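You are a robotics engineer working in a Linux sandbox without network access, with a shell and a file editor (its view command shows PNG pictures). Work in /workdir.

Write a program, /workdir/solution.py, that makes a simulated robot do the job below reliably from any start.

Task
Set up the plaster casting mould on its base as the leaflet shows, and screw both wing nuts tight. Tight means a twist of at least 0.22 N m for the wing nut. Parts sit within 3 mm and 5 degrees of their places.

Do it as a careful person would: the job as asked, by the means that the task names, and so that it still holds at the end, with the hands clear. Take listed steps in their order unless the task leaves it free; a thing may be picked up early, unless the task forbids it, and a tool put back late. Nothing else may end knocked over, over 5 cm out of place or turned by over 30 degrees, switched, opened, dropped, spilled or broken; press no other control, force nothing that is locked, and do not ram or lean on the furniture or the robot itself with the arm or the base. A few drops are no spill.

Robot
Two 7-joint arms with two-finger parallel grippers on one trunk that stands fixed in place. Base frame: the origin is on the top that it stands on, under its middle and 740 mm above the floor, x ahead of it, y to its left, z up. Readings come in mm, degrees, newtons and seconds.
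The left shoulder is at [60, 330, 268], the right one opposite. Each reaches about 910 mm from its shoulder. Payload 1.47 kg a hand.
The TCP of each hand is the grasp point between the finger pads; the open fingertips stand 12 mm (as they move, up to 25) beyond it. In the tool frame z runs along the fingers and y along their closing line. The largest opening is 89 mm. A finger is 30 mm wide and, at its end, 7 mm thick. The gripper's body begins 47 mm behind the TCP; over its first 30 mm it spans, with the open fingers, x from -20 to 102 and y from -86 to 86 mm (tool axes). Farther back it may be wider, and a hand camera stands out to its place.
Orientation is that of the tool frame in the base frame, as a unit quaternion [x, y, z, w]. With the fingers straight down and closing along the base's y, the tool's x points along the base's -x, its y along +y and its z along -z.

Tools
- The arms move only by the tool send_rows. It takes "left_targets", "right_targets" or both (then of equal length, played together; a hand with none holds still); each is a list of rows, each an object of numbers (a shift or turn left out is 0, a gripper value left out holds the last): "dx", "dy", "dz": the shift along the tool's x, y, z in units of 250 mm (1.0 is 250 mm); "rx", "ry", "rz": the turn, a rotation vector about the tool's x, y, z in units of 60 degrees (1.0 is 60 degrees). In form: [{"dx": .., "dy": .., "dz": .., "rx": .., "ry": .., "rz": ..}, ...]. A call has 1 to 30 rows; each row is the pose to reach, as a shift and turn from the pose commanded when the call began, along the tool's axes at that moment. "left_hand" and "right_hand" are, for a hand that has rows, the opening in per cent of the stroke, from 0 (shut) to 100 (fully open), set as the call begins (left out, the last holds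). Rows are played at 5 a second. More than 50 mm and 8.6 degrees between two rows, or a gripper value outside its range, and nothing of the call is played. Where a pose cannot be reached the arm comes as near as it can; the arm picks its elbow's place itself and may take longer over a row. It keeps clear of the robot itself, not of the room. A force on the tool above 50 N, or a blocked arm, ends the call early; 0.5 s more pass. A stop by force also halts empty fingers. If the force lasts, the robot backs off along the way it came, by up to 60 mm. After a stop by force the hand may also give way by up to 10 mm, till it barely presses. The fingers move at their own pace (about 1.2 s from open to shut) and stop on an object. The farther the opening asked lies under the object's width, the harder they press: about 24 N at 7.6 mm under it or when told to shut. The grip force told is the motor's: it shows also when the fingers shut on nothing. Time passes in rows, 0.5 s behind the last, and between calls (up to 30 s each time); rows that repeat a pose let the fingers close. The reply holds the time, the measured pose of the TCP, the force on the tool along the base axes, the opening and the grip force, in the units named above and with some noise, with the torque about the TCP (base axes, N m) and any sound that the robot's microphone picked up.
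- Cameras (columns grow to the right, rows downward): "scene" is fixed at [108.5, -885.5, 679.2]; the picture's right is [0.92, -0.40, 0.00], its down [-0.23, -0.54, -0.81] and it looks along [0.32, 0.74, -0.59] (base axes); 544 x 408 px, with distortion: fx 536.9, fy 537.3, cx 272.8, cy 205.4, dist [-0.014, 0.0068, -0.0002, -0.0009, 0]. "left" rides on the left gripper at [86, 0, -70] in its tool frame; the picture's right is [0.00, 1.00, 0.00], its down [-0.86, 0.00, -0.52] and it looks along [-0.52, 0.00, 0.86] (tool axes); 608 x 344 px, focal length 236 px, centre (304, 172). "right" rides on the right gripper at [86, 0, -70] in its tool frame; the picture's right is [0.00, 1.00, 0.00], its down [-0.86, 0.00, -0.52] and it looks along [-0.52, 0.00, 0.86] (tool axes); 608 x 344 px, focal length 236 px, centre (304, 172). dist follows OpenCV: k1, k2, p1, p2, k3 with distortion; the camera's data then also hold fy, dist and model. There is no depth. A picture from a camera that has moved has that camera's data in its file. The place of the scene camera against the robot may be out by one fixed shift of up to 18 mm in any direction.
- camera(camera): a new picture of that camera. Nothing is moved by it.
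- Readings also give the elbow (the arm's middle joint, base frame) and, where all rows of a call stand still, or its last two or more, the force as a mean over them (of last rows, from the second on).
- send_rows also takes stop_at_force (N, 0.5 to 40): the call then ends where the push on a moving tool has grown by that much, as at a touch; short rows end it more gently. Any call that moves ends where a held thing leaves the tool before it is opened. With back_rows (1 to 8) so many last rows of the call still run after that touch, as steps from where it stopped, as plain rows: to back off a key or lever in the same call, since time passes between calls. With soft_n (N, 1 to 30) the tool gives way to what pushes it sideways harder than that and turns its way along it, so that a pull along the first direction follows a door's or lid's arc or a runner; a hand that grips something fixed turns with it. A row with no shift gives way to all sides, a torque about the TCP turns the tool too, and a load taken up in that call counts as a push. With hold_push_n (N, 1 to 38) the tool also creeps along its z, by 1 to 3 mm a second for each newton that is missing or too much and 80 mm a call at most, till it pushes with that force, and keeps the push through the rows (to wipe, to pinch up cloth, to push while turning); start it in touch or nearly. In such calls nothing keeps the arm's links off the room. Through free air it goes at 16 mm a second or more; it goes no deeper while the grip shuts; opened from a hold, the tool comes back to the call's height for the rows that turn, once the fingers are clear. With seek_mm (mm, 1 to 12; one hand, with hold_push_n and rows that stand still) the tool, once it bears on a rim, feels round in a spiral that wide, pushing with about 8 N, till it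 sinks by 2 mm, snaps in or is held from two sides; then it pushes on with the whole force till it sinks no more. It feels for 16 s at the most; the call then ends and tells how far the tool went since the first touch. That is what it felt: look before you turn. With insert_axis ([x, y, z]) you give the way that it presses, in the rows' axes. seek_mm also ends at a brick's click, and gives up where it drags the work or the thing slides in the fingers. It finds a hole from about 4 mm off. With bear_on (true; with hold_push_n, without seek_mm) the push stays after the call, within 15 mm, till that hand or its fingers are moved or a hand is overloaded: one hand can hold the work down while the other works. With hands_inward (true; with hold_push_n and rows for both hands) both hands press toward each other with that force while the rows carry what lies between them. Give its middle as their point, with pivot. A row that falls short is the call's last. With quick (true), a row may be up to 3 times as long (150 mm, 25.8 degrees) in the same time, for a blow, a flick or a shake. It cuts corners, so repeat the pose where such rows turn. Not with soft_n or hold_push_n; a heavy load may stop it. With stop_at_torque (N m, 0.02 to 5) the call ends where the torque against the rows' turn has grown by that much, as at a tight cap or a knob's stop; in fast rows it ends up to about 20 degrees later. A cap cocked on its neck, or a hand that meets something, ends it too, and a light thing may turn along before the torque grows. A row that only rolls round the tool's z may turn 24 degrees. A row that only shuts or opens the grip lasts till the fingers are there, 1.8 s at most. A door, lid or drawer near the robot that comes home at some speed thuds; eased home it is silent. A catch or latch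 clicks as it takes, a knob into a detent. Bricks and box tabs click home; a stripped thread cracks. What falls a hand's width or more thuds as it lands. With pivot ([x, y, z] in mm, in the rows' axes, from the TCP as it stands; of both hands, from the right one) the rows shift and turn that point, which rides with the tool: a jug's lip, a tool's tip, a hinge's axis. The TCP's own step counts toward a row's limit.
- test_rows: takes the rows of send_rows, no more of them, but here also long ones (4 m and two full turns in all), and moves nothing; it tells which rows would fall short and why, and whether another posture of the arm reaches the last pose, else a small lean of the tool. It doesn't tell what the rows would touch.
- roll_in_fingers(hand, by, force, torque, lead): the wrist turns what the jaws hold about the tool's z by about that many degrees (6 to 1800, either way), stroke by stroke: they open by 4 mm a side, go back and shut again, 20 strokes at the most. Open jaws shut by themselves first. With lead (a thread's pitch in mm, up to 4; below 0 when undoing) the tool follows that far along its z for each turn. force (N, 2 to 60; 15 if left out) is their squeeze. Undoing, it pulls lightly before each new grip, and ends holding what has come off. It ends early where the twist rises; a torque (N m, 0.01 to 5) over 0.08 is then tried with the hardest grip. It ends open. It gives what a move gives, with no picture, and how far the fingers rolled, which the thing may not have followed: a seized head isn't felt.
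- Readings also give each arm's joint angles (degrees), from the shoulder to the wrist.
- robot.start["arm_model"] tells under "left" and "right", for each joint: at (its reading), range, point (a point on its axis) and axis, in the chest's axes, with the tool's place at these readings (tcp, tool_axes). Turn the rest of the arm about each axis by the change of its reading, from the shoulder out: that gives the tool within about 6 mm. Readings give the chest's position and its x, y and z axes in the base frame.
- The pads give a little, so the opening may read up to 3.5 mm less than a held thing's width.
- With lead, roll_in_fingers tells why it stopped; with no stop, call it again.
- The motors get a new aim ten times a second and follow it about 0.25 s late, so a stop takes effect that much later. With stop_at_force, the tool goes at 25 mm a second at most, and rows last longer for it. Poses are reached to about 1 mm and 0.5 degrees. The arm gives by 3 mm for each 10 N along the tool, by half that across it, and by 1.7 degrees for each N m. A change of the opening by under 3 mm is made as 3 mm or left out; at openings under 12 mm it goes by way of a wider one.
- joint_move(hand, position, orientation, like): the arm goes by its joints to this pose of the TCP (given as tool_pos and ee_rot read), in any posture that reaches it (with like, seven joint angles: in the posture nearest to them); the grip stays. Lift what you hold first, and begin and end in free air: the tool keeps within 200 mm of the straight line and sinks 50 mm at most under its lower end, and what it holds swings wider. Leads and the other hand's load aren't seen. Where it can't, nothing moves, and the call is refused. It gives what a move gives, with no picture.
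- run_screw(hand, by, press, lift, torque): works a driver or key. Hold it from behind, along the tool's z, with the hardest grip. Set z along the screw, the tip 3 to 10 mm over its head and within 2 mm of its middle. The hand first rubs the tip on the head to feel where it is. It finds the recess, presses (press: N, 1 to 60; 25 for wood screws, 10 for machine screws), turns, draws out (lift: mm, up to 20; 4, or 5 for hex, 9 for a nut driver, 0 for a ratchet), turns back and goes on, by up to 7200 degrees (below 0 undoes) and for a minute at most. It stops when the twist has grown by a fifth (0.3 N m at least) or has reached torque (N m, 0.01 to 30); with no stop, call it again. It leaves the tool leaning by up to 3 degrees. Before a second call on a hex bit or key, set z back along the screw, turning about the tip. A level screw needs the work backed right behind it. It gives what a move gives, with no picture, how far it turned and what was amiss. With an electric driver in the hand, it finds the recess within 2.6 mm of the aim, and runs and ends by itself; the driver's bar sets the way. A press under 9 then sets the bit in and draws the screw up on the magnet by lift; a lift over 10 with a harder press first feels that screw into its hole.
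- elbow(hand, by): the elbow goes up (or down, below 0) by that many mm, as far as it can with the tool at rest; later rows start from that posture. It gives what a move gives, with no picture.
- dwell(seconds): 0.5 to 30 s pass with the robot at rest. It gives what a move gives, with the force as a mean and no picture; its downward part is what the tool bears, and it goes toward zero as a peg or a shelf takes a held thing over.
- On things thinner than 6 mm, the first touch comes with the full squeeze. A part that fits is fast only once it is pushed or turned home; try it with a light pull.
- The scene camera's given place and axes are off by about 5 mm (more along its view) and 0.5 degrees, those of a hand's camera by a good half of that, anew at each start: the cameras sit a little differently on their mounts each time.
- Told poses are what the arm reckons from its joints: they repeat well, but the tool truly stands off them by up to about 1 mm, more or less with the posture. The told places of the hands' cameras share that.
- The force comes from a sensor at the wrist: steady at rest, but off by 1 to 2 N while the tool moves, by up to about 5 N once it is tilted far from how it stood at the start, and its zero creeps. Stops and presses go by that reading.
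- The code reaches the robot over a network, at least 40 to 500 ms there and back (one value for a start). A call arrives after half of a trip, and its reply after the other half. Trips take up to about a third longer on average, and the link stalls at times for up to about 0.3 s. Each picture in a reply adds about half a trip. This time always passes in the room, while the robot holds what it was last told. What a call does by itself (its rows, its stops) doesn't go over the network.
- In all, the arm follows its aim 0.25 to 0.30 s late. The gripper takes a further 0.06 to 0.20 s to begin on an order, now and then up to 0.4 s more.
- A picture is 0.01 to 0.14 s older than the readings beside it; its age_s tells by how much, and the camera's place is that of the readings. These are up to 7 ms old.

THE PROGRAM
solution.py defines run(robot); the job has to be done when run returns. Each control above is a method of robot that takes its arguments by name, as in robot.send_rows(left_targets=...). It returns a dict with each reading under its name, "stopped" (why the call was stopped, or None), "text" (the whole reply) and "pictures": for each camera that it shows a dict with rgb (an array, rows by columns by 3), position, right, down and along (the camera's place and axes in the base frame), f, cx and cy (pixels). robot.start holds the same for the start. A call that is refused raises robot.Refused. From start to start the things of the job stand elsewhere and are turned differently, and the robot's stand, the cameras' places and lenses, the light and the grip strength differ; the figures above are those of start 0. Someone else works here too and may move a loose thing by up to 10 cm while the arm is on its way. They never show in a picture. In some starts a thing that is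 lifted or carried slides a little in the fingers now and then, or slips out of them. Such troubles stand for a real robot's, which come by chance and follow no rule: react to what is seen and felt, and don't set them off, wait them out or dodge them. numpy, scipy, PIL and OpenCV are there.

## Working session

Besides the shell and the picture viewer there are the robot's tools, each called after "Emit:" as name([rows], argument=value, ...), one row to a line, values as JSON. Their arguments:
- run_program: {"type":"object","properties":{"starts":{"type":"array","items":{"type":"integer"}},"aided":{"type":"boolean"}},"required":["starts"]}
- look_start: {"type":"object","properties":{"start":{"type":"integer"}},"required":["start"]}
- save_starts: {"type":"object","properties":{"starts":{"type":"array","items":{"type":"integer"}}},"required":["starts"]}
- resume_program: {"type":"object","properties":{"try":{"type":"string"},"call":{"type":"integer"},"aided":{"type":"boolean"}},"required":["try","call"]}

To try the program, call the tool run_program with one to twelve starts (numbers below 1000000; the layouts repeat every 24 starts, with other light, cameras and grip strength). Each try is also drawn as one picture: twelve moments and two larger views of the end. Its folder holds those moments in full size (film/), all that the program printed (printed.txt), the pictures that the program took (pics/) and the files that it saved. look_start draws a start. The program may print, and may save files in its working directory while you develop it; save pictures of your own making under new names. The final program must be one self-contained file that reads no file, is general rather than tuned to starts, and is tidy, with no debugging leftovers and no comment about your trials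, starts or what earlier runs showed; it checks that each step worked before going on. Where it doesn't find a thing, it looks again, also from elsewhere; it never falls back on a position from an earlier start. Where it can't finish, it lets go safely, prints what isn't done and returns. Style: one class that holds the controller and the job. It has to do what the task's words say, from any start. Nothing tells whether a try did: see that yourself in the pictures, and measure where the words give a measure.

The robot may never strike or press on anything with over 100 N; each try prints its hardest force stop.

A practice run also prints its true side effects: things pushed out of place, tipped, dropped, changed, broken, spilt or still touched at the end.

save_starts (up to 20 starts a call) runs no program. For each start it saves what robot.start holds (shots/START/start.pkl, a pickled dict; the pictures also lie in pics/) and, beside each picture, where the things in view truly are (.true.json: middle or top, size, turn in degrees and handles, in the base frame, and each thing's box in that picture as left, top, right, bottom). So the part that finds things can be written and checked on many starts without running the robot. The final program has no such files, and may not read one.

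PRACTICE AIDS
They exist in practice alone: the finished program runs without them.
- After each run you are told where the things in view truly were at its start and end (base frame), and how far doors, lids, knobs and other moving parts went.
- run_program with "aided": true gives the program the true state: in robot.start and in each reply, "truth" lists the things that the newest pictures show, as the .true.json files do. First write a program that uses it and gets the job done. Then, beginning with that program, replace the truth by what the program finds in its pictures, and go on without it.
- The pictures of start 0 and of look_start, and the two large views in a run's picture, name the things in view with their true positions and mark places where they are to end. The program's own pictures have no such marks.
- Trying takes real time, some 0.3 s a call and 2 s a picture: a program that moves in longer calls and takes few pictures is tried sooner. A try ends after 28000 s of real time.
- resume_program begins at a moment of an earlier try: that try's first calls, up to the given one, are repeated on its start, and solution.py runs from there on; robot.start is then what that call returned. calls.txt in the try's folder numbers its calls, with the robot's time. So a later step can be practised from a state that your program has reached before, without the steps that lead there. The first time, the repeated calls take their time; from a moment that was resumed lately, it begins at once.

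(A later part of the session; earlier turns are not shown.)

```bash
cd /workdir; sed -n 420,700p src/job.py
```

```text
                    break
            best_gaps[number] = gaps[number][np.argmin(tightness)]
            costs[number] += min(tightness)
        return angles, best_gaps, costs

    def takes(self, part, sources, grips):
        """All ways to take the part up from one of the source poses, the easiest first."""
        found = []
        for hand in HANDS:
            ways = [Record(part=part, hand=hand, grip=grip, source=number, name=(hand, grip.name, *source[:2, 3] // 50))
                    for number, source in enumerate(sources) for grip in grips if off_bench(source @ grip.pose, grip.width + 7)]
            ways = [way for way in ways if self.tried[way.name] < 5]
            eased = self.ease(hand, [sources[way.source] @ way.grip.pose for way in ways],
                              [[way.grip.width + more for more in (22, 13, 7)] for way in ways], part) if ways else ()
            for way, way.angles, way.gap, cost in zip(ways, *eased):
                way.cost = cost + way.grip.cost + (hand in self.parked) + 3 * self.tried[way.name] + 2 * self.tried[hand]
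            found += ways
        return sorted((way for way in found if np.isfinite(way.cost)), key=lambda way: way.cost)

    def put_costs(self, part, hand, grip, goals, sweep=0):
        tools = [shift(z=part.kind.slack) @ goal @ grip.pose for goal in goals]
        return self.ease(hand, tools, [[grip.width + 4]] * len(goals), part, sweep)[2]

    def ways(self, part, sources, goals, grips, sweep=0, margin=0.0):
        """The ways to carry the part from a source pose to a goal pose that are within the margin of the easiest."""
        grips = [grip for grip in grips if off_bench(shift(z=part.kind.slack) @ goals[0] @ grip.pose, grip.width + 4)]
        found, put_costs = [], {}
        for way in self.takes(part, sources, grips):
            if found and way.cost + 2 > found[0].cost + margin:
                break
            key = way.hand, id(way.grip)
            if key not in put_costs:
                put_costs[key] = self.put_costs(part, way.hand, way.grip, goals, sweep).min()
            if np.isfinite(put_costs[key]):
                way.cost += put_costs[key]
                found = sorted([*found, way], key=lambda way: way.cost)
        return [way for way in found if way.cost <= found[0].cost + margin]

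    def free_spots(self, part, count=8):
        """Upright poses for the part on the bare bench, clear of all things and within reach of both hands if possible."""
        shape, corner, size = part.kind.shape, np.array([60, -500]), np.array([240, 440])
        bare = np.uint8(plan_map(self.overview, "bench", 0, corner, size) > 0.45)
        room = cv2.distanceTransform(np.pad(cv2.medianBlur(bare, 5), 1), cv2.DIST_L2, 5)[1:-1, 1:-1] * MAP_CELL
        places = grid(*map(np.arange, room.shape))[:, ::-1] * MAP_CELL + corner
        merit = np.where(room.ravel() > 25, np.minimum(room.ravel(), shape.radius + 40) - length(places - (330, 0)) / 12, -np.inf)
        spots = []
        while len(spots) < 8 * count and np.isfinite(merit.max()):
            place = places[merit.argmax()]
            merit[length(places - place) < 45] = -np.inf
            for yaw in range(0, 360, 45):
                spot = shift(*place) @ turn(Z, yaw)
                cells = (carry(spot, shape.points)[None, :, :2] - corner) / MAP_CELL
                if sample(room, cells).min() > 10 and clearance(shape, spot, self.obstacles(part)) > 15:
                    spots.append(spot)
        return spots

    def meetings(self, way, lays):
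        """The ways for the other hand to take the part over in mid-air and lay it upright, the easiest first."""
        part, giver, taker = way.part, way.hand, other_than(way.hand)
        grips = [grip for grip in part.kind.grips
                 if clearance(hand_shape(grip.width + 22), grip.pose, [(hand_shape(way.grip.width + 16), way.grip.pose)]) > 12]
        side, found = Y if giver == "left" else -Y, []
        for grip in sorted(grips, key=lambda grip: grip.cost)[:6]:
            poses = [shift(*lays[0][:2, 3], TRAVEL_HEIGHT + 20) @ nudge(np.r_[0, 0, 0, vector]) @ shift(*-part.kind.shape.middle)
                     for vector in Rotation.random(400, 0).as_rotvec(degrees=True)]
            poses = [pose for pose in poses if min(-(pose @ way.grip.pose)[:3, 2] @ side, (pose @ grip.pose)[:3, 2] @ side) > 0.3]
            if poses:
                gives = self.ease(giver, [pose @ way.grip.pose for pose in poses], [[way.grip.width]] * len(poses), part)
                takes = self.ease(taker, [pose @ grip.pose for pose in poses], [[grip.width + 22]] * len(poses), part)
                backs = postures(self.arms[taker], np.array([pose @ grip.pose @ shift(z=-130) for pose in poses]))
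                puts = self.put_costs(part, taker, grip, lays)
                costs = gives[2] + takes[2] + backs[1] + grip.cost + puts.min()
                found += [Record(pose=pose, grip=grip, giving=giving, taking=taking, lay=lays[puts.argmin()], cost=cost)
                          for pose, giving, taking, cost in zip(poses, gives[0], backs[0], costs) if np.isfinite(cost)]
        return sorted(found, key=lambda meeting: meeting.cost)

    # ------------------------------------------------------------ taking and putting

    def reach_for(self, way):
        """Shuts the fingers on the part that way, unless it turns out to be elsewhere; tells whether it did."""
        hand, part, grip = way.hand, way.part, way.grip

        def target(height=None):
            tool = unrolled(part.kind, part.pose) @ grip.pose
            back = Z - tool[2, 1] * tool[:3, 1]
            return tool if height is None else shift(*back * (height - tool[2, 3]) / back[2]) @ tool

        self.tried[way.name] += 0.3
        self.rise(hand)
        self.set_gap(hand, way.gap)
        views, planned = [], target()
        hover = max(carry(part.pose, part.kind.shape.corners)[:, 2].max() + 45, planned[2, 3] + 20)
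        if not (self.travel(hand, self.overhead(hand, planned), way.angles) and self.reaches(hand, target(hover), planned)):
            self.tried[way.name] += 3
            return False
        for height in (TRAVEL_HEIGHT, hover):
            if views:
                self.approach(hand, target(height))
            views.append(self.picture(hand))
            self.follow(part, views)
            if apart(FINGER_ENDS, target(), planned) > 15:
                return False
        self.tried[way.name] += 1
        self.approach(hand, target(self.aim[hand][2, 3]))
        if self.feel(hand, target(), 3.0, 5.0) < 2.0:
            self.set_gap(hand, 0)
            if grip_holds(grip, self.gap(hand)):
                return True
            self.set_gap(hand, way.gap)
        self.lose(part)
        raise RuntimeError(f"the grip on the {part.kind.name} failed")

    def take(self, way):
        if self.reach_for(way):
            source = unrolled(way.part.kind, way.part.pose)
            slid = (inverse(self.tool(way.hand)) @ source @ way.grip.pose)[:3, 3] * (1, 0, 1)
            self.load = Record(hand=way.hand, part=way.part, grip=way.grip, source=source,
                               held=shift(*slid) @ inverse(way.grip.pose))
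            self.rise(way.hand)
        return self.load is not None

    def check_load(self):
        load = self.load
        if load and not grip_holds(load.grip, self.gap(load.hand)):
            self.reading = self.robot.dwell(seconds=1.5)
            if self.gap(load.hand) > 1.5:
                load.grip = Record(pose=load.grip.pose, width=self.gap(load.hand) + 1)
                raise RuntimeError(f"the {load.part.kind.name} has twisted in the fingers")
            self.load = None
            self.lose(load.part, self.tool(load.hand) @ load.held)
            raise RuntimeError(f"the {load.part.kind.name} slipped out of the fingers")

    def look_at_load(self):
        """Takes a picture and finds in it how the load now sits between the fingers."""
        load = self.load
        view = self.picture(load.hand)
        load.part.pose = locate_held(view, load.part.kind, view.tool @ load.held, load.grip.width)
        self.note("held", load, view)
        view.slid = apart(FINGER_ENDS, view.tool, load.part.pose @ inverse(load.held)) > 6
        load.held = inverse(view.tool) @ load.part.pose
        view.blockers.append((load.part.kind.shape, load.part.pose))
        return view

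    def carry_to(self, goals, sweep=0):
        """Brings the load over the goal that is easiest to reach; tells which that is."""
        load = self.load
        tools = [shift(z=load.part.kind.slack) @ goal @ inverse(load.held) for goal in goals]
        angles, _, costs = self.ease(load.hand, tools, [[load.grip.width + 4]] * len(goals), load.part, sweep)
        for best in np.argsort(costs)[:np.isfinite(costs).sum()]:
            if self.travel(load.hand, self.overhead(load.hand, tools[best]), angles[best]) and self.reaches(load.hand, tools[best]):
                return best
        raise RuntimeError(f"the {load.part.kind.name} can't be brought to its place")

    def let_go(self, load):
        """Opens the fingers as far as there is room for them, up to a little more than is needed."""
        self.load = None
        roomy = clearance(hand_shape(load.grip.width + 14), self.tool(load.hand), self.obstacles(load.part)) > 1
        self.set_gap(load.hand, load.grip.width + (14 if roomy else 5))

    def lay(self, pose, tool):
        """Lowers the hand toward the tool pose till the load rests, in about that pose, and lets go of it."""
        load, self.load = self.load, None
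        self.feel(load.hand, shift(z=-4) @ tool, 1.5, 3.0)
        self.let_go(load)
        load.part.pose = pose
        self.rise(load.hand)

    def set_down(self, goals):
        """Puts the load down in one of the goal poses; chooses anew if it slides in the fingers."""
        load = self.load
        for _ in range(4):
            goal = goals[self.carry_to(goals)]
            for height in (60, 25):
                if self.look_at_load().slid:
                    break
                self.approach(load.hand, shift(z=height) @ goal @ inverse(load.held))
            else:
                return self.lay(goal, goal @ inverse(load.held))
        raise RuntimeError(f"the {load.part.kind.name} keeps sliding in the fingers")

    def put_back(self):
        """Takes the load back the way it came, however it now sits in the fingers."""
        hand, tool = self.load.hand, self.load.source @ self.load.grip.pose
        overhead = self.overhead(hand, tool)
        if not self.travel(hand, overhead, postures(self.arms[hand], tool[None], overhead[None])[0][0]):
            tool = raised(self.aim[hand], tool[2, 3])
        for height in (80, 25):
            self.feel(hand, shift(z=height) @ tool)
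        self.lay(self.load.source, tool)

    def hand_over(self, meetings):
        """Passes the load to the other hand."""
        load, giver, taker = self.load, self.load.hand, other_than(self.load.hand)
        for meeting in meetings[:5]:
            grip = meeting.grip
            if not self.travel(giver, meeting.pose @ inverse(load.held), meeting.giving):
                continue
            self.set_gap(taker, grip.width + 22)
            if not self.swing(taker, meeting.pose @ grip.pose @ shift(z=-130), meeting.taking):
                continue
            self.look_at_load()
            for back in (35, 0):
                self.approach(taker, load.part.pose @ grip.pose @ shift(z=-back))
            self.set_gap(taker, 0)
            if grip_holds(grip, self.gap(taker)):
                self.load = Record(hand=taker, part=load.part, grip=grip, source=meeting.lay, held=inverse(grip.pose))
                self.withdraw(giver, load.grip.width + 16)
                return
            self.withdraw(taker, grip.width + 22)
        raise RuntimeError(f"the {load.part.kind.name} can't be passed to the other hand")

    def withdraw(self, hand, gap):
        self.set_gap(hand, gap)
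        self.move(hand, self.aim[hand] @ shift(z=-130))
        self.park(hand)

    def relay(self, part, goals=(), sweep=0):
        """Lays the part upright on a free spot, where a grip is to be had that brings it to its goals.

        A lying nut is let go leaning, so that it tips onto its hub; other parts are turned over between the hands."""
        kind, source, spots = part.kind, unrolled(part.kind, part.pose), self.free_spots(part)
        self.tried[id(part)] += 1
        later = [(other.kind.shape, other.pose) for other in self.parts if other.seat is not None and other.kind.stage > kind.stage]
        if clearance(kind.shape, shift(z=12) @ source, later) < -2:
            raise RuntimeError(f"the {kind.name} is out of its place, and other parts hold it down")
        if goals and spots:
            onward = self.ways(part, spots, goals, [grip for grip in kind.grips if grip.cost < 4], sweep, 6)
            spots = [spots[number] for number in sorted({way.source for way in onward})] or spots
        if not spots:
            raise RuntimeError(f"there is no room for the {kind.name}")
        grips = odd_grips(kind, source) + (kind.grips if source[2, 2] > 0.7 else [])
        rests = ((NUT_LEANING, 0), (NUT_LYING, 14)) if lying_nut(kind, source) else ((np.eye(4), 0),)
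        plans = [(way.cost + detour, way, rest) for rest, detour in rests
                 for way in self.ways(part, [source], [spot @ rest for spot in spots], grips)[:1]]
        cost, way, rest = min(plans, key=lambda plan: plan[0], default=(np.inf, None, np.eye(4)))
        meetings = []
        if cost > 22 and kind is not WING_NUT:
            for giving in self.takes(part, [source], grips)[:12]:
                meetings = self.meetings(giving, spots)
                if meetings:
                    way = giving
                    break
        if way is None:
            self.lose(part)
            raise RuntimeError(f"no grip on the {kind.name} is within reach")
        if self.take(way):
            if meetings:
                self.hand_over(meetings)
            self.set_down([spot @ rest for spot in spots])
            if rest is NUT_LEANING:
                part.pose = part.pose @ inverse(rest) @ shift(y=6)

    def fetch(self, kind, seat, sweep=0):
        """Takes up a loose part of that kind, with a grip that can bring it to the seat."""
        loose = [part for part in self.parts if part.kind is kind and part.seat is None]
        if all(part.pose is None for part in loose):
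            self.search(loose[0])
        loose = [part for part in loose if part.pose is not None]
        for _ in range(16):
            goals = variants(kind, self.base.pose @ seat)
            ways = [way for part in loose if part.pose[2, 2] > 0.7 for way in self.ways(part, [part.pose], goals, kind.grips, sweep)]
            if not ways:
                self.relay(min(loose, key=lambda part: self.tried[id(part)]), goals, sweep)
            elif self.take(min(ways, key=lambda way: way.cost)):
                return
        raise RuntimeError(f"no grip brings the {kind.name} to its place")

    def press_home(self, above, wide):
        """Lowers the load to above(0), keeping wide at first; tells how far above its seat it ends."""
        hand, kind = self.load.hand, self.load.part.kind

        def short():
            return self.tool(hand)[2, 3] - above(0)[2, 3]

        def push():
            self.feel(hand, shift(z=-short() - 4) @ self.aim[hand], 2.0, 12.0)
            self.note("firm", self.load, short())

        if not wide or self.feel(hand, above(8, wide), 2.0, 5.0) < 2:
            if wide:
                self.move(hand, above(8))
```

```bash
cd /workdir; sed -n 700,969p src/job.py
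```

```text
                self.move(hand, above(8))
            self.feel(hand, above(-1.5), 2.0, 5.0)
        self.note("peck", self.load, short())
        down = (-self.aim[hand][2, :3]).tolist()
        if kind.bored:
            for seeking in ({}, {"seek_mm": 4.0}):
                if short() > kind.entry - 5:
                    self.play(hand, [np.zeros(6)] * 4, hold_push_n=5.0, insert_axis=down, **seeking)
                    self.note("seek", self.load, short())
            if kind.slack < short() < kind.entry - 5:
                push()
        elif kind.shape is not MOULD and short() < kind.entry - 8:
            push()
            if short() > 1:
                wiggle = np.c_[WIGGLE @ self.base.pose[:3, :3].T @ self.aim[hand][:3, :3], 0 * WIGGLE]
                self.play(hand, wiggle, hold_push_n=4.0, insert_axis=down)
                self.note("wiggle", self.load, short())
                push()
        return short()

    def insert(self, seat, sweep=0):
        """Lowers the load into its seat on the base, feeling around where it doesn't go in at once; tells its seat."""
        load, kind = self.load, self.load.part.kind
        outward, slack = unit(seat[:3, 3] * (1, 1, 0)), kind.slack

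        def above(height, out=0.0, peck=(0, 0)):
            return self.base.pose @ shift(*np.r_[peck, height] + out * outward) @ seat @ inverse(load.held)

        def watch():
            views[1:] = [self.look_at_load()]
            before = self.base.pose
            self.follow(self.base, views)
            return apart(BASE, self.base.pose, before) < 12 and not views[-1].slid

        for _ in range(4):
            seat, views = variants(kind, seat)[self.carry_to(variants(kind, self.base.pose @ seat), sweep)], []
            if not watch():
                continue
            self.approach(load.hand, above(kind.hover))
            for peck in kind.pecks:
                if not watch():
                    break
                self.approach(load.hand, above(kind.entry + 3, kind.wide, peck))
                short = self.press_home(partial(above, peck=peck), kind.wide * outward.any())
                if short <= slack:
                    if kind.shape is MOULD:
                        self.move(load.hand, shift(*1.5 * self.base.pose[:3, :3] @ outward) @ self.aim[load.hand])
                    return seat
                if kind is LONG and short < 8:
                    slack = min(slack + 1.5, 7)  # it may have slid in the fingers unseen, and be home already
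                self.move(load.hand, shift(z=kind.hover - short) @ self.aim[load.hand])
                views.clear()
                if kind.shape is MOULD and 2.5 < short - kind.entry < 9:
                    # It met the pegs too early, so it hangs lower in the fingers than it seemed to.
                    load.held = shift(*(kind.entry - short) * self.aim[load.hand][2, :3]) @ load.held
                    break
            else:
                break
        raise RuntimeError(f"the {kind.name} doesn't go into its place")

    def stand_back(self, hand):
        """Draws the hand up from the base and sees where that now is; gives the views."""
        self.move(hand, shift(z=55) @ self.aim[hand])
        views = [self.picture(hand)]
        self.follow(self.base, views)
        return views

    def confirm(self, hand, part, seat):
        """Makes sure that the part just let go is in its seat."""
        part.pose = self.base.pose @ seat
        kind, views = part.kind, self.stand_back(hand)
        wanted, free = self.base.pose @ seat, 0.1 if kind.bored else 1.0
        ranges = span(6, 1) * free, span(3, 1) * free, np.arange(0, 9, 2), [0], [0], [0]
        pose, sharp = locate(views, kind, wanted, level_frame(kind, wanted), ranges, (3 * free, 3 * free, 2, 0.5, 1, 1),
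                             self.obstacles(part))
        self.note("confirm", part, inverse(wanted) @ pose, sharp)
        off = carry(pose, kind.shape.corners) - carry(wanted, kind.shape.corners)
        if sharp < 0.2 or length(off * (0.5, 0.5, 1)).max() > (4.5 if kind in (LONG, END) else 3.5):
            self.lose(part, wanted)
            raise RuntimeError(f"the {kind.name} doesn't seem to sit in its place")
        part.seat, part.pose = seat, wanted

    def place(self, kind, seat):
        self.fetch(kind, seat)
        load = self.load
        seat = self.insert(seat)
        self.let_go(load)
        self.confirm(load.hand, load.part, seat)

    # ------------------------------------------------------------ the wing nuts

    def twist(self, hand):
        """The torque that the hand feels about the upright, as a mean of several readings."""
        readings = []
        for seconds in (1.0, 0.5, 0.5, 0.5):
            self.reading = self.robot.dwell(seconds=seconds)
            readings.append(self.reading[hand + "_wrist_torque"][2])
        self.note("twist", hand, np.array(readings))
        return np.mean(readings)

    def roll(self, hand, degrees, pace=22.5, sink=0.0, **options):
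        count = int(np.ceil(abs(degrees) / pace))
        return self.play(hand, np.linspace(0, [0, 0, sink, 0, 0, degrees], count + 1)[1:], **options)

    def roll_back(self, hand, goal):
        """Opens the fingers past the wings and goes half a turn back, to the goal."""
        self.set_gap(hand, PAST_WINGS)
        way = step_of(inverse(self.aim[hand]) @ goal)
        way[3:] = 0, 0, wrap(heading(self.aim[hand]) - heading(goal) + 180) - 180
        self.play(hand, np.linspace(0, way, 10)[1:])
        if length((self.aim[hand] - self.tool(hand))[:3, 3]) > 1:
            self.aim[hand] = self.tool(hand)
        self.move(hand, goal)

    def run_down(self, hand, start):
        """Turns the nut on in strokes of half a turn, and by small steps once it resists.

        Tells whether it got tight, and only after enough turns to have come down onto its clamp."""
        strokes, wary, twists, idle = 0, 0, [0.0, 0.0], self.reading[hand + "_wrist_torque"][2]
        for _ in range(90):
            turned = wrap(heading(start) - heading(self.tool(hand)) - 90) + 90
            if turned > 175:
                strokes, turned = strokes + 1, turned - 180
                self.tried["half turns"] += 1
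                self.roll_back(hand, shift(z=max(4 - strokes * PITCH / 2, 0)) @ start @ turn(Z, turned))
                idle = self.reading[hand + "_wrist_torque"][2]
                self.set_gap(hand, 0)
            if not 12 < self.gap(hand) < 24 or strokes > 30:
                break
            if wary:
                twists.append(self.twist(hand) - idle)
                if twists[-1] > TIGHT_ONCE or np.mean(twists[-3:]) > TIGHT_THRICE:
                    return self.tried["half turns"] * PITCH / 2 > 0.7 * (THREAD_TOP - CLAMP_TOP)
                wary -= twists[-1] < 0.1
                self.roll(hand, np.clip((TIGHT_ONCE - twists[-1]) * 40, 3, 8), 4)
            elif strokes in (0, 1, 16, 17):
                wary = 7 * (not self.roll(hand, 180 - turned, 12, hold_push_n=4.0, stop_at_torque=0.12))
            else:
                wary = 7 * (not self.roll(hand, 180 - turned, sink=PITCH / 2, stop_at_torque=0.12))
            self.note("stroke", hand)
        return False

    def regrip(self, nut):
        """Grips a nut that is on its stud already, with room to turn it; tells with which hand."""
        for way in self.takes(nut, [nut.pose], WING_NUT.grips):
            angles, _, costs = self.ease(way.hand, [nut.pose @ way.grip.pose], [[way.gap]], nut, SWEEP)
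            way.angles = angles[0]
            if np.isfinite(costs[0]) and self.reach_for(way):
                return way.hand
        raise RuntimeError("the wing nut on the stud is out of reach")

    def screw(self, kind, seat):
        nut = self.loose_at(kind, seat)
        if nut:
            hand = self.regrip(nut)
        else:
            self.fetch(kind, seat, SWEEP)
            hand, nut = self.load.hand, self.load.part
            self.insert(seat, SWEEP)
            nut.pose, self.load = self.tool(hand) @ self.load.held, None
            self.update(self.base, shift(*(nut.pose - self.base.pose @ seat)[:2, 3]) @ self.base.pose)
        stud = shift(*nut.pose[:2, 3], CLAMP_TOP)
        start = stud @ shift(z=1) @ turn(Z, heading(self.aim[hand]) + 180) @ kind.grips[0].pose
        if length(self.aim[hand][:2, 2]) > 0.04:
            self.set_gap(hand, 26)
            self.move(hand, shift(z=4.5) @ start)
            self.set_gap(hand, 0)
        tight = self.run_down(hand, start)
        self.set_gap(hand, PAST_WINGS)
        if not tight:
            self.lose(nut, stud)
            raise RuntimeError("the wing nut doesn't get tight")
        nut.seat = raised(seat, CLAMP_TOP) @ turn(Z, heading(self.tool(hand)) + WING_LAG - heading(self.base.pose))
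        self.stand_back(hand)

    # ------------------------------------------------------------ the job

    def leaflet_steps(self):
        """What goes where on the base, in the leaflet's order."""
        near = -np.sign(self.base.pose[0, 1])
        ends = [turn(Z, yaw) for yaw in (0, 180)]
        return [(self.place, BLUE, shift(0, -29 * near, BASE_TOP)), (self.place, PINK, shift(0, 29 * near, BASE_TOP)),
                *[(self.place, LONG, shift(0, y, GROOVE_FLOOR)) for y in (0, GROOVE_Y, -GROOVE_Y)],
                *[(self.place, END, end @ shift(-NOTCH_X, 0, BASE_TOP) @ turn(Z, 90)) for end in ends],
                *[(self.place, BLOCK, end @ shift(-STUD_X, 0, BASE_TOP)) for end in ends],
                *[(self.screw, WING_NUT, end @ shift(-STUD_X, 0, THREAD_TOP)) for end in ends]]

    def undone(self):
        return [(action, kind, seat) for action, kind, seat in self.steps if not any(
            part.kind is kind and part.seat is not None and length((part.seat - seat)[:2, 3]) < 5 for part in self.parts)]

    def loose_at(self, kind, seat):
        """The part of that kind, if any, that has got to the seat without being counted as set there."""
        wanted = self.base.pose @ seat
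        for part in self.parts:
            if part.kind is kind and part.seat is None and part.pose is not None:
                if kind is WING_NUT and part.pose[2, 2] > 0.9 and length((part.pose - wanted)[:3, 3] * (1, 1, 0.3)) < 4:
                    return part
                if apart(kind.shape, nearest_variant(kind, part.pose, wanted), wanted) < 3:
                    return part
        return None

    def tidy_up(self):
        """Empties the hands, finds what is lost, and counts as set what turns out to be in its seat."""
        for hand in HANDS:
            self.rise(hand)
        if self.load:
            self.put_back()
        for part in [self.base, *self.parts]:
            if part.lost is not None:
                views = self.search(part)
                if self.near_base(part.pose[:3, 3]) and not self.inspect(views):
                    raise RuntimeError("a part has been knocked out of its place")
        for _, kind, seat in self.undone():
            part = self.loose_at(kind, seat)
            if part and kind is not WING_NUT:
                part.seat = nearest_variant(kind, seat, inverse(self.base.pose) @ part.pose)
        self.clear_base()

    def clear_base(self):
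        """Takes off the base what has no place where it lies and, until a nut is on, what belongs to later steps."""
        undone = self.undone()
        started = [self.loose_at(kind, seat) for _, kind, seat in undone]
        if undone and not any(started) and sum(kind is WING_NUT for _, kind, _ in undone) == WING_NUT.count:
            for part in self.parts:
                if part.kind.stage > undone[0][1].stage:
                    part.seat = None
        loose = [part for part in self.parts if part.seat is None and part.pose is not None and id(part) not in map(id, started)]
        for part in sorted(loose, key=lambda part: -carry(part.pose, part.kind.shape.middle)[2]):
            while clearance(WORK_SPACE, self.base.pose, [(part.kind.shape, part.pose)]) < 0 and self.tried[id(part)] < 8:
                self.relay(part)

    def work_on(self):
        """Does the steps that are left, in their order, and looks the whole over."""
        if not self.steps:
            self.take_stock()
            self.steps = self.leaflet_steps()
        self.tidy_up()
        for action, kind, seat in self.undone():
            action(kind, seat)
            self.tried.clear()
        if not self.inspect(self.look_around(self.base.pose[:3, 3])):
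            raise RuntimeError("a part is out of its place")

    def leave(self):
        """Puts back what a hand still holds, and takes both hands clear."""
        for _ in range(3):
            with suppress(RuntimeError):
                if self.load:
                    self.put_back()
        for hand in HANDS:
            self.park(hand)

    def do_job(self):
        for _ in range(MOST_SETBACKS):
            try:
                self.work_on()
                break
            except (RuntimeError, ValueError, self.robot.Refused) as setback:
                print("Setback:", setback)
        self.leave()
        missing = [kind.name for _, kind, _ in self.undone()] if self.steps else ["all parts"]
        print("Not set or not tight: " + ", ".join(missing) if missing else "The mould is set up and both wing nuts are tight.")

    def note(self, *what):
        pass


def run(robot):
    MouldSetter(robot).do_job()
```

```bash
cd /workdir; sed -n 1,340p src/vis.py
```

```text
"""Sets up the plaster casting mould as its leaflet shows and screws both wing nuts tight.

Lengths are in mm, angles in degrees, poses are 4 x 4 matrices in the base frame.
"""
from collections import Counter
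from contextlib import suppress
from functools import lru_cache, partial
from itertools import product
from types import SimpleNamespace as Record

import cv2
import numpy as np
from scipy.spatial import ConvexHull
from scipy.spatial.transform import Rotation

X, Y, Z = np.eye(3)


# ---------------------------------------------------------------- poses

def shift(x=0.0, y=0.0, z=0.0):
    pose = np.eye(4)
    pose[:3, 3] = x, y, z
    return pose


def turn(axis, degrees):
    pose = np.eye(4)
    pose[:3, :3] = cv2.Rodrigues(np.radians(degrees) * np.asarray(axis, float))[0]
    return pose


def nudge(step):
    """The pose for a shift (first three numbers) and a rotation vector (last three); for rows of those, as many poses."""
    pose = np.tile(np.eye(4), (*step.shape[:-1], 1, 1))
    pose[..., :3, 3], pose[..., :3, :3] = step[..., :3], Rotation.from_rotvec(step[..., 3:], degrees=True).as_matrix()
    return pose


def step_of(pose):
    return np.r_[pose[:3, 3], Rotation.from_matrix(pose[:3, :3]).as_rotvec(degrees=True)]


def inverse(pose):
    return np.linalg.inv(pose)


def carry(pose, points):
    return np.asarray(points, float) @ pose[:3, :3].T + pose[:3, 3]


def heading(pose):
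    return np.degrees(np.arctan2(pose[1, 0], pose[0, 0]))


def wrap(degrees, period=360.0):
    return (degrees + period / 2) % period - period / 2


def length(vectors):
    return np.linalg.norm(vectors, axis=-1)


def unit(vectors):
    return vectors / (length(vectors)[..., None] + 1e-12)


# ---------------------------------------------------------------- shapes, as unions of convex solids

def box(x, y, z):
    return np.array([[a, b, c] for a in x for b in y for c in z], float)


def plate(outline, thickness):
    return np.array([[x, side * thickness / 2, z] for x, z in outline for side in (-1, 1)], float)


def post(x, radius, z, sides=16):
    angles = np.arange(sides) * 2 * np.pi / sides
    return np.array([[x + radius * np.cos(a), radius * np.sin(a), c] for a in angles for c in z])


def bevelled(x0, x1, z0, z1, bevel, thickness):
    """A plate with its two corners at z1 cut off."""
    below = z1 - bevel * np.sign(z1 - z0)
    return plate([(x0, z0), (x1, z0), (x1, below), (x1 - bevel, z1), (x0 + bevel, z1), (x0, below)], thickness)


def make_shape(solids, spacing=3.0):
    """The faces of each solid, points spread along all edges, and points well inside."""
    faces, points, along, core = [], [], [], []
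    for corners in solids:
        hull, first = ConvexHull(corners), len(points)
        faces.append(np.unique(hull.equations.round(5), axis=0))
        for i, neighbours in enumerate(hull.neighbors):
            for k, j in enumerate(neighbours):
                if i < j and hull.equations[i, :3] @ hull.equations[j, :3] < 0.999:
                    a, b = corners[np.delete(hull.simplices[i], k)]
                    count = max(1, round(min(length(b - a) / spacing, 2.5 * length(b - a) ** 0.5)))
                    points += [a + (b - a) * (n + 0.5) / count for n in range(count)]
                    along += [unit(b - a)] * count
        core += [(point + corners.mean(0)) / 2 for point in points[first::3]]
    corners = np.vstack(solids)
    middle = (corners.min(0) + corners.max(0)) / 2
    return Record(faces=faces, corners=corners, points=np.array(points), along=np.array(along), core=np.array(core),
                  middle=middle, radius=length(corners - middle).max())


def cast(shape, eye, targets):
    """Where the rays from eye to the targets first meet the shape (1 is at the target), and its normal there."""
    rays = targets - eye
    first, normal = np.full(len(rays), np.inf), np.zeros((len(rays), 3))
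    for faces in shape.faces:
        slope = rays @ faces[:, :3].T + 1e-12
        reach = -(faces[:, :3] @ eye + faces[:, 3]) / slope
        entering = np.where(slope < 0, reach, -np.inf)
        enter = entering.max(1)
        hit = (enter < np.where(slope > 0, reach, np.inf).min(1)) & (enter > 0) & (enter < first)
        first[hit] = enter[hit]
        normal[hit] = faces[entering[hit].argmax(1), :3]
    return first, normal


def depth_in(shape, points):
    """How deep each point lies in the shape; below zero outside it."""
    return np.max([-(points @ faces[:, :3].T + faces[:, 3]).max(1) for faces in shape.faces], axis=0)


def clearance(shape, pose, others, most=25.0, by="points"):
    """The least room between the shape and the others, up to most; by "core" it tells how deeply they overlap."""
    for other, place in others:
        relative = inverse(pose) @ place
        if length(carry(relative, other.middle) - shape.middle) < shape.radius + other.radius + most:
            for solid, points in ((shape, carry(relative, getattr(other, by))),
                                  (other, carry(inverse(relative), getattr(shape, by)))):
                near = ((points > solid.corners.min(0) - most) & (points < solid.corners.max(0) + most)).all(1)
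                if near.any():
                    most = min(most, -depth_in(solid, points[near]).max())
                if most < -2:
                    return most
    return most


def visible_edges(shape, eye, up, margin):
    """Edge points seen from eye: the way out across each, whether it is on the outline or a top face, and its weight."""
    seen = (1 - cast(shape, eye, shape.points)[0]) * length(shape.points - eye) < 0.3
    points, spread = shape.points[seen], np.cross(shape.along[seen], unit(shape.points[seen] - eye))
    offsets = np.array([-margin, -0.1, 0.1, margin])[:, None, None]
    reach, normal = cast(shape, eye, (points + offsets * unit(spread)).reshape(-1, 3))
    reach, normal = np.minimum(reach.reshape(4, -1), 9.0), normal.reshape(4, -1, 3)
    hit, step = reach < 9, abs(np.diff(reach, axis=0)) * length(points - eye) > 3
    outline = (hit[1] != hit[2]) & (hit[0] == hit[1]) & (hit[2] == hit[3])
    alike = (normal[:-1] * normal[1:]).sum(2)
    crease = hit.all(0) & ((alike[1] < 0.8) | step[1]) & (alike[0] > 0.9) & (alike[2] > 0.9)
    level = np.where(hit[1:3], normal[1:3] @ up, -2)
    across = unit(spread) * np.where(level[0] >= level[1], 1, -1)[:, None]
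    return [values[outline | crease] for values in (points, across, outline, level.max(0) > 0.8, length(spread))]


# ---------------------------------------------------------------- the parts; each has its origin under its middle

BASE_TOP, GROOVE_FLOOR, STUD_TOP = 18.0, 13.0, 88.0
STUD_X, GROOVE_Y, NOTCH_X = 113.0, 58.2, 70.5
CLAMP_TOP, HUB_HEIGHT, RACK_FLOOR = 72.0, 10.0, 6.0
WING = [(7.5, 1.0), (18.0, 12.5), (18.0, 18.0), (14.3, 20.0), (6.5, 10.0)]

BASE = make_shape([box((-135, 135), (-85, 85), (0, 16.5)), bevelled(-85, 85, 13, BASE_TOP, 1.5, 193)[:, [1, 0, 2]],
                   bevelled(-135, -96, 13, BASE_TOP, 1.5, 170), bevelled(96, 135, 13, BASE_TOP, 1.5, 170)], 4.0)
SEAMS = np.array([(x, y, BASE_TOP - 0.7) for x in (-95.3, 95.3) for y in range(-80, 81, 4) if abs(abs(y) - 29) < 21 or abs(y) > 66])
STUDS = make_shape([post(side * STUD_X, 4.0, (BASE_TOP, STUD_TOP), 6) for side in (-1, 1)])
MOULD, SQUEEZED_MOULD = (make_shape([box((-65, 65), (-half, half), (0, 19))], 2.0) for half in (24, 23.25))
LONG_BOARD = make_shape([box((-95, 95), (-4.5, 4.5), (0, 27))] + [
    bevelled(a, b, 26, 49, 2, 9) for a, b in ((-95, -75.7), (-65.3, 65.3), (75.7, 95))], 1.5)
END_BOARD = make_shape([box((-80, 80), (-4.5, 4.5), (22, 44))] + [
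    bevelled(a, b, 23, 0, 2, 9) for a, b in ((-80, -63.4), (-53, -5.2), (5.2, 53), (63.4, 80))], 1.5)
CLAMP = make_shape([box((-14, 14), (-12, 12), (0, 45)), box((-14, 46), (-12, 12), (44, 54))], 1.5)
NUT = make_shape([post(0, 8.0, (0, HUB_HEIGHT))] + [
    plate([(side * r, h) for r, h in WING], 3.5) for side in (-1, 1)], 1.0)
RACK = make_shape([box((-64, 64), (5.5 * side, 20 * side), (0, 16)) for side in (-1, 1)], 8.0)
POLE = make_shape([post(20, 52, (0, 105), 12), post(0, 22, (0, 700), 8)], 15.0)
OWN_COLUMN = make_shape([post(0, 63, (0, 12)), post(0, 52, (0, 600), 12)], 15.0)
OTHER_ARM = make_shape([post(0, 125, (0, 600), 12)], 15.0)
FOREARM = make_shape([post(0, 85, (-75, 200), 8)], 15.0)
WORK_SPACE = make_shape([box((-135, 135), (-85, 85), (10, 120))], 15.0)
LEAFLET = make_shape([plate([(-5, 0), (190, 0), (145, 265)], 430)], 10.0)

# Colour ranges against the bench's green: log(red / green), log(blue / green), blue plus half of red, brightness.
ANY = (-9.0, 9.0)
VARNISH = ((0.16, 0.68), ANY, (0.14, 0.36), (0.35, 1.5))
COLOURS = {
    "bench": [((-0.12, 0.09), (-0.20, 0.11), ANY, (0.15, 1.9))],
    "wood": [((0.12, 0.38), (-0.50, 0.09), ANY, (0.30, 3.0))],
    "pink": [((0.27, 0.75), (0.07, 0.45), (0.32, 9.0), (0.45, 3.0))],
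    "blue": [((-0.90, -0.10), (0.22, 0.90), ANY, (0.25, 3.0))],
    "varnish": [VARNISH],
    "brown": [VARNISH, ((0.33, 0.95), (-0.60, 0.10), ANY, (0.10, 0.90))],
    "yellow": [((0.12, 0.60), (-4.0, -0.50), ANY, (0.40, 3.0)), ((0.12, 0.40), (-0.60, -0.25), ANY, (1.2, 3.0))],
    "steel": [((-0.05, 0.22), (0.09, 0.42), ANY, (0.25, 3.0))],
    "white": [((0.02, 0.22), (0.03, 0.35), ANY, (1.00, 3.0))],
}


# ---------------------------------------------------------------- the hand, in the tool's axes

FULL_GAP = 89.0


def fingertip(gap):
    """How far the fingertips stand beyond the TCP; their linkage swings them out as they close."""
    return np.sqrt(55.0 ** 2 - (gap / 2 - 9) ** 2) - 30.0


def finger_solids(gap, grow=0.0):
    tip, inner, solids = fingertip(gap), gap / 2, []
    width = (-16 - grow, 16 + grow)
    for side in (-1, 1):
        solids += [box(width, side * np.array([inner - grow, inner + 7 + grow]), (tip - 45, tip + grow)),
                   box(width, side * np.array([inner, inner + 13 + grow]), (tip - 45, tip - 10 + grow)),
                   np.vstack([box(width, side * np.array([inner + 1, inner + 19 + grow]), (tip - 38 + grow,)),
                              box(width, side * np.array([inner + 4, 55 + 0.36 * gap + grow]), (tip - 66, tip - 85))])]
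    return solids


FINGER_ENDS = make_shape([box((-14.7, 15), side * (FULL_GAP / 2 + np.array([0.2, 7.6])), (-30, fingertip(FULL_GAP) - 1.4))
                          for side in (-1, 1)], 1.0)


@lru_cache
def hand_shape(gap):
    body = [box((-38, 38), (-56, 56), (-130, -45)), box((-62, 102), (-24, 24), (-130, -66)),
            post(0, 58, (-280, -130), 10)]
    return make_shape(finger_solids(gap) + body, 5.0)


# ---------------------------------------------------------------- pictures

MAP_CELL, GAMMA = 2.0, 2.2


def chroma(rgb):
    logs = np.log(cv2.GaussianBlur(rgb, (0, 0), 0.7) + 4.0)
    return logs[..., 0] - logs[..., 1], logs[..., 2] - logs[..., 1]


def bench_colour(pictures):
    """The commonest greenish colour, which all other colours are judged against."""
    rgb = np.vstack([picture["rgb"] for picture in pictures]).astype(np.float32)
    red, blue = chroma(rgb)
    chosen = (red < 0.1) & (blue < -0.08) & (red + blue < -0.16) & (rgb[..., 1] > 60)
    for spread in (0.1, 0.06, 0.04):
        chosen = (np.hypot(red - np.median(red[chosen]), blue - np.median(blue[chosen])) < spread) & (rgb[..., 1] > 60)
    return np.median(red[chosen]), np.median(blue[chosen])


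def told_pose(picture):
    pose = shift(*picture["position"])
    pose[:3, :3] = Rotation.from_matrix(np.transpose([picture[axis] for axis in ("right", "down", "along")])).as_matrix()
    return pose


def make_view(picture, bench, camera, misfit, gap):
    """camera is the camera's told pose on the tool, misfit its true pose against the told one."""
    told = told_pose(picture)
    tool = told @ inverse(camera)
    rgb = picture["rgb"].astype(np.float32)
    matrix = np.array([[picture["f"], 0, picture["cx"]], [0, picture.get("fy", picture["f"]), picture["cy"]], [0, 0, 1]])
    if "dist" in picture:
        rgb = cv2.undistort(rgb, matrix, np.asarray(picture["dist"], float))
    red, blue = np.subtract(chroma(rgb), np.float32(bench)[:, None, None])
    fingers = finger_solids(gap, 1.0)
    light = cv2.GaussianBlur(rgb ** GAMMA, (0, 0), 0.6)
    view = Record(light=light, rgb=light ** (1 / GAMMA), told=told, pose=told @ misfit, tool=tool, maps={},
                  focal=matrix[[0, 1], [0, 1]], centre=matrix[:2, 2] - 0.5, clear=np.ones_like(red),
                  tones=(red, blue, blue + red / 2, rgb.max(2) / 118), blockers=[(make_shape(fingers, 50.0), tool)])
    for corners in fingers:
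        cv2.fillConvexPoly(view.clear, cv2.convexHull(project(view, carry(tool, corners)).astype(np.int32)), 0.0)
    return view


def colour_map(view, colour):
    """How well each pixel fits the colour, from 0 to 1."""
    if colour not in view.maps:
        inside = [[np.minimum(tone - low, high - tone) / soft
                   for tone, (low, high), soft in zip(view.tones, ranges, (0.08, 0.08, 0.06, 0.1))]
                  for ranges in COLOURS[colour]]
        view.maps[colour] = np.clip(np.min(inside, axis=1).max(0) + 0.5, 0, 1).astype(np.float32)
    return view.maps[colour]


def project(view, points):
    local = (points - view.pose[:3, 3]) @ view.pose[:3, :3]
    return local[..., :2] / np.maximum(local[..., 2:], 1.0) * view.focal + view.centre


def in_picture(view, pixels, border=2):
    return ((pixels > border) & (pixels < np.array(view.rgb.shape[1::-1]) - 1 - border)).all(-1)


def unblocked(view, points, blockers=()):
    free = in_picture(view, project(view, points))
    for shape, pose in [*view.blockers, *blockers]:
        eye, targets = carry(inverse(pose), view.pose[:3, 3]), carry(inverse(pose), points)
        near = free & (length(np.cross(unit(targets - eye), shape.middle - eye)) < shape.radius)
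        if near.any():
            free[near] = cast(shape, eye, targets[near])[0] > 0.998
    return free


def sample(image, pixels):
    pixels = pixels.astype(np.float32)
    return cv2.remap(image, pixels[..., 0], pixels[..., 1], cv2.INTER_LINEAR, borderMode=cv2.BORDER_REPLICATE)


def edges_in_view(view, shape, pose, blockers=()):
    """The shape's edges that nothing hides from the view; those that run in a rare direction weigh more."""
    eye = carry(inverse(pose), view.pose[:3, 3])
    margin = np.clip(2.0 * length(shape.middle - eye) / view.focal[0], 0.5, 1.6)
    points, across, *more = visible_edges(shape, eye, pose[2, :3], margin)
    sides = carry(pose, np.vstack([points - margin * across, points + margin * across]))
    free = unblocked(view, sides, blockers).reshape(2, -1).all(0)
    points, across, outline, top, weight = (values[free] for values in (points, across, *more))
    weight = weight / (((across @ across.T) ** 2) @ weight + 3) ** 0.6
    return points, across, outline, top, weight * len(weight) / (weight.sum() + 1e-9)


def colour_fit(inner, outer, outline, top):
    """How well the colours on both sides suit an edge; steep faces mirror their surroundings, so they tell nothing."""
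    return np.where(top, (0.2 + 0.8 * inner) * (1 - 0.4 * outer * outline), 0.8)


def match(view, colour, edges, poses, band):
    """For each pose, how well the picture shows these edges to within band, from 0 to 1."""
    points, across, outline, top, weight = edges
    sides = [project(view, (points + offset * across) @ poses[:, :3, :3].transpose(0, 2, 1) + poses[:, None, :3, 3])
             for offset in (-band, band)]
    inner, outer = (sample(view.rgb, side) for side in sides)
    contrast = np.clip(length(inner - outer) / (0.12 * length(inner + outer) + 4), 0, 1)
    inner, outer = (sample(colour_map(view, colour), side) for side in sides)
    good = colour_fit(inner, outer, outline, top) * np.maximum(contrast, inner - outer)
    return np.where(in_picture(view, sides[0], 0), good, 0.3) @ weight / len(weight)
```

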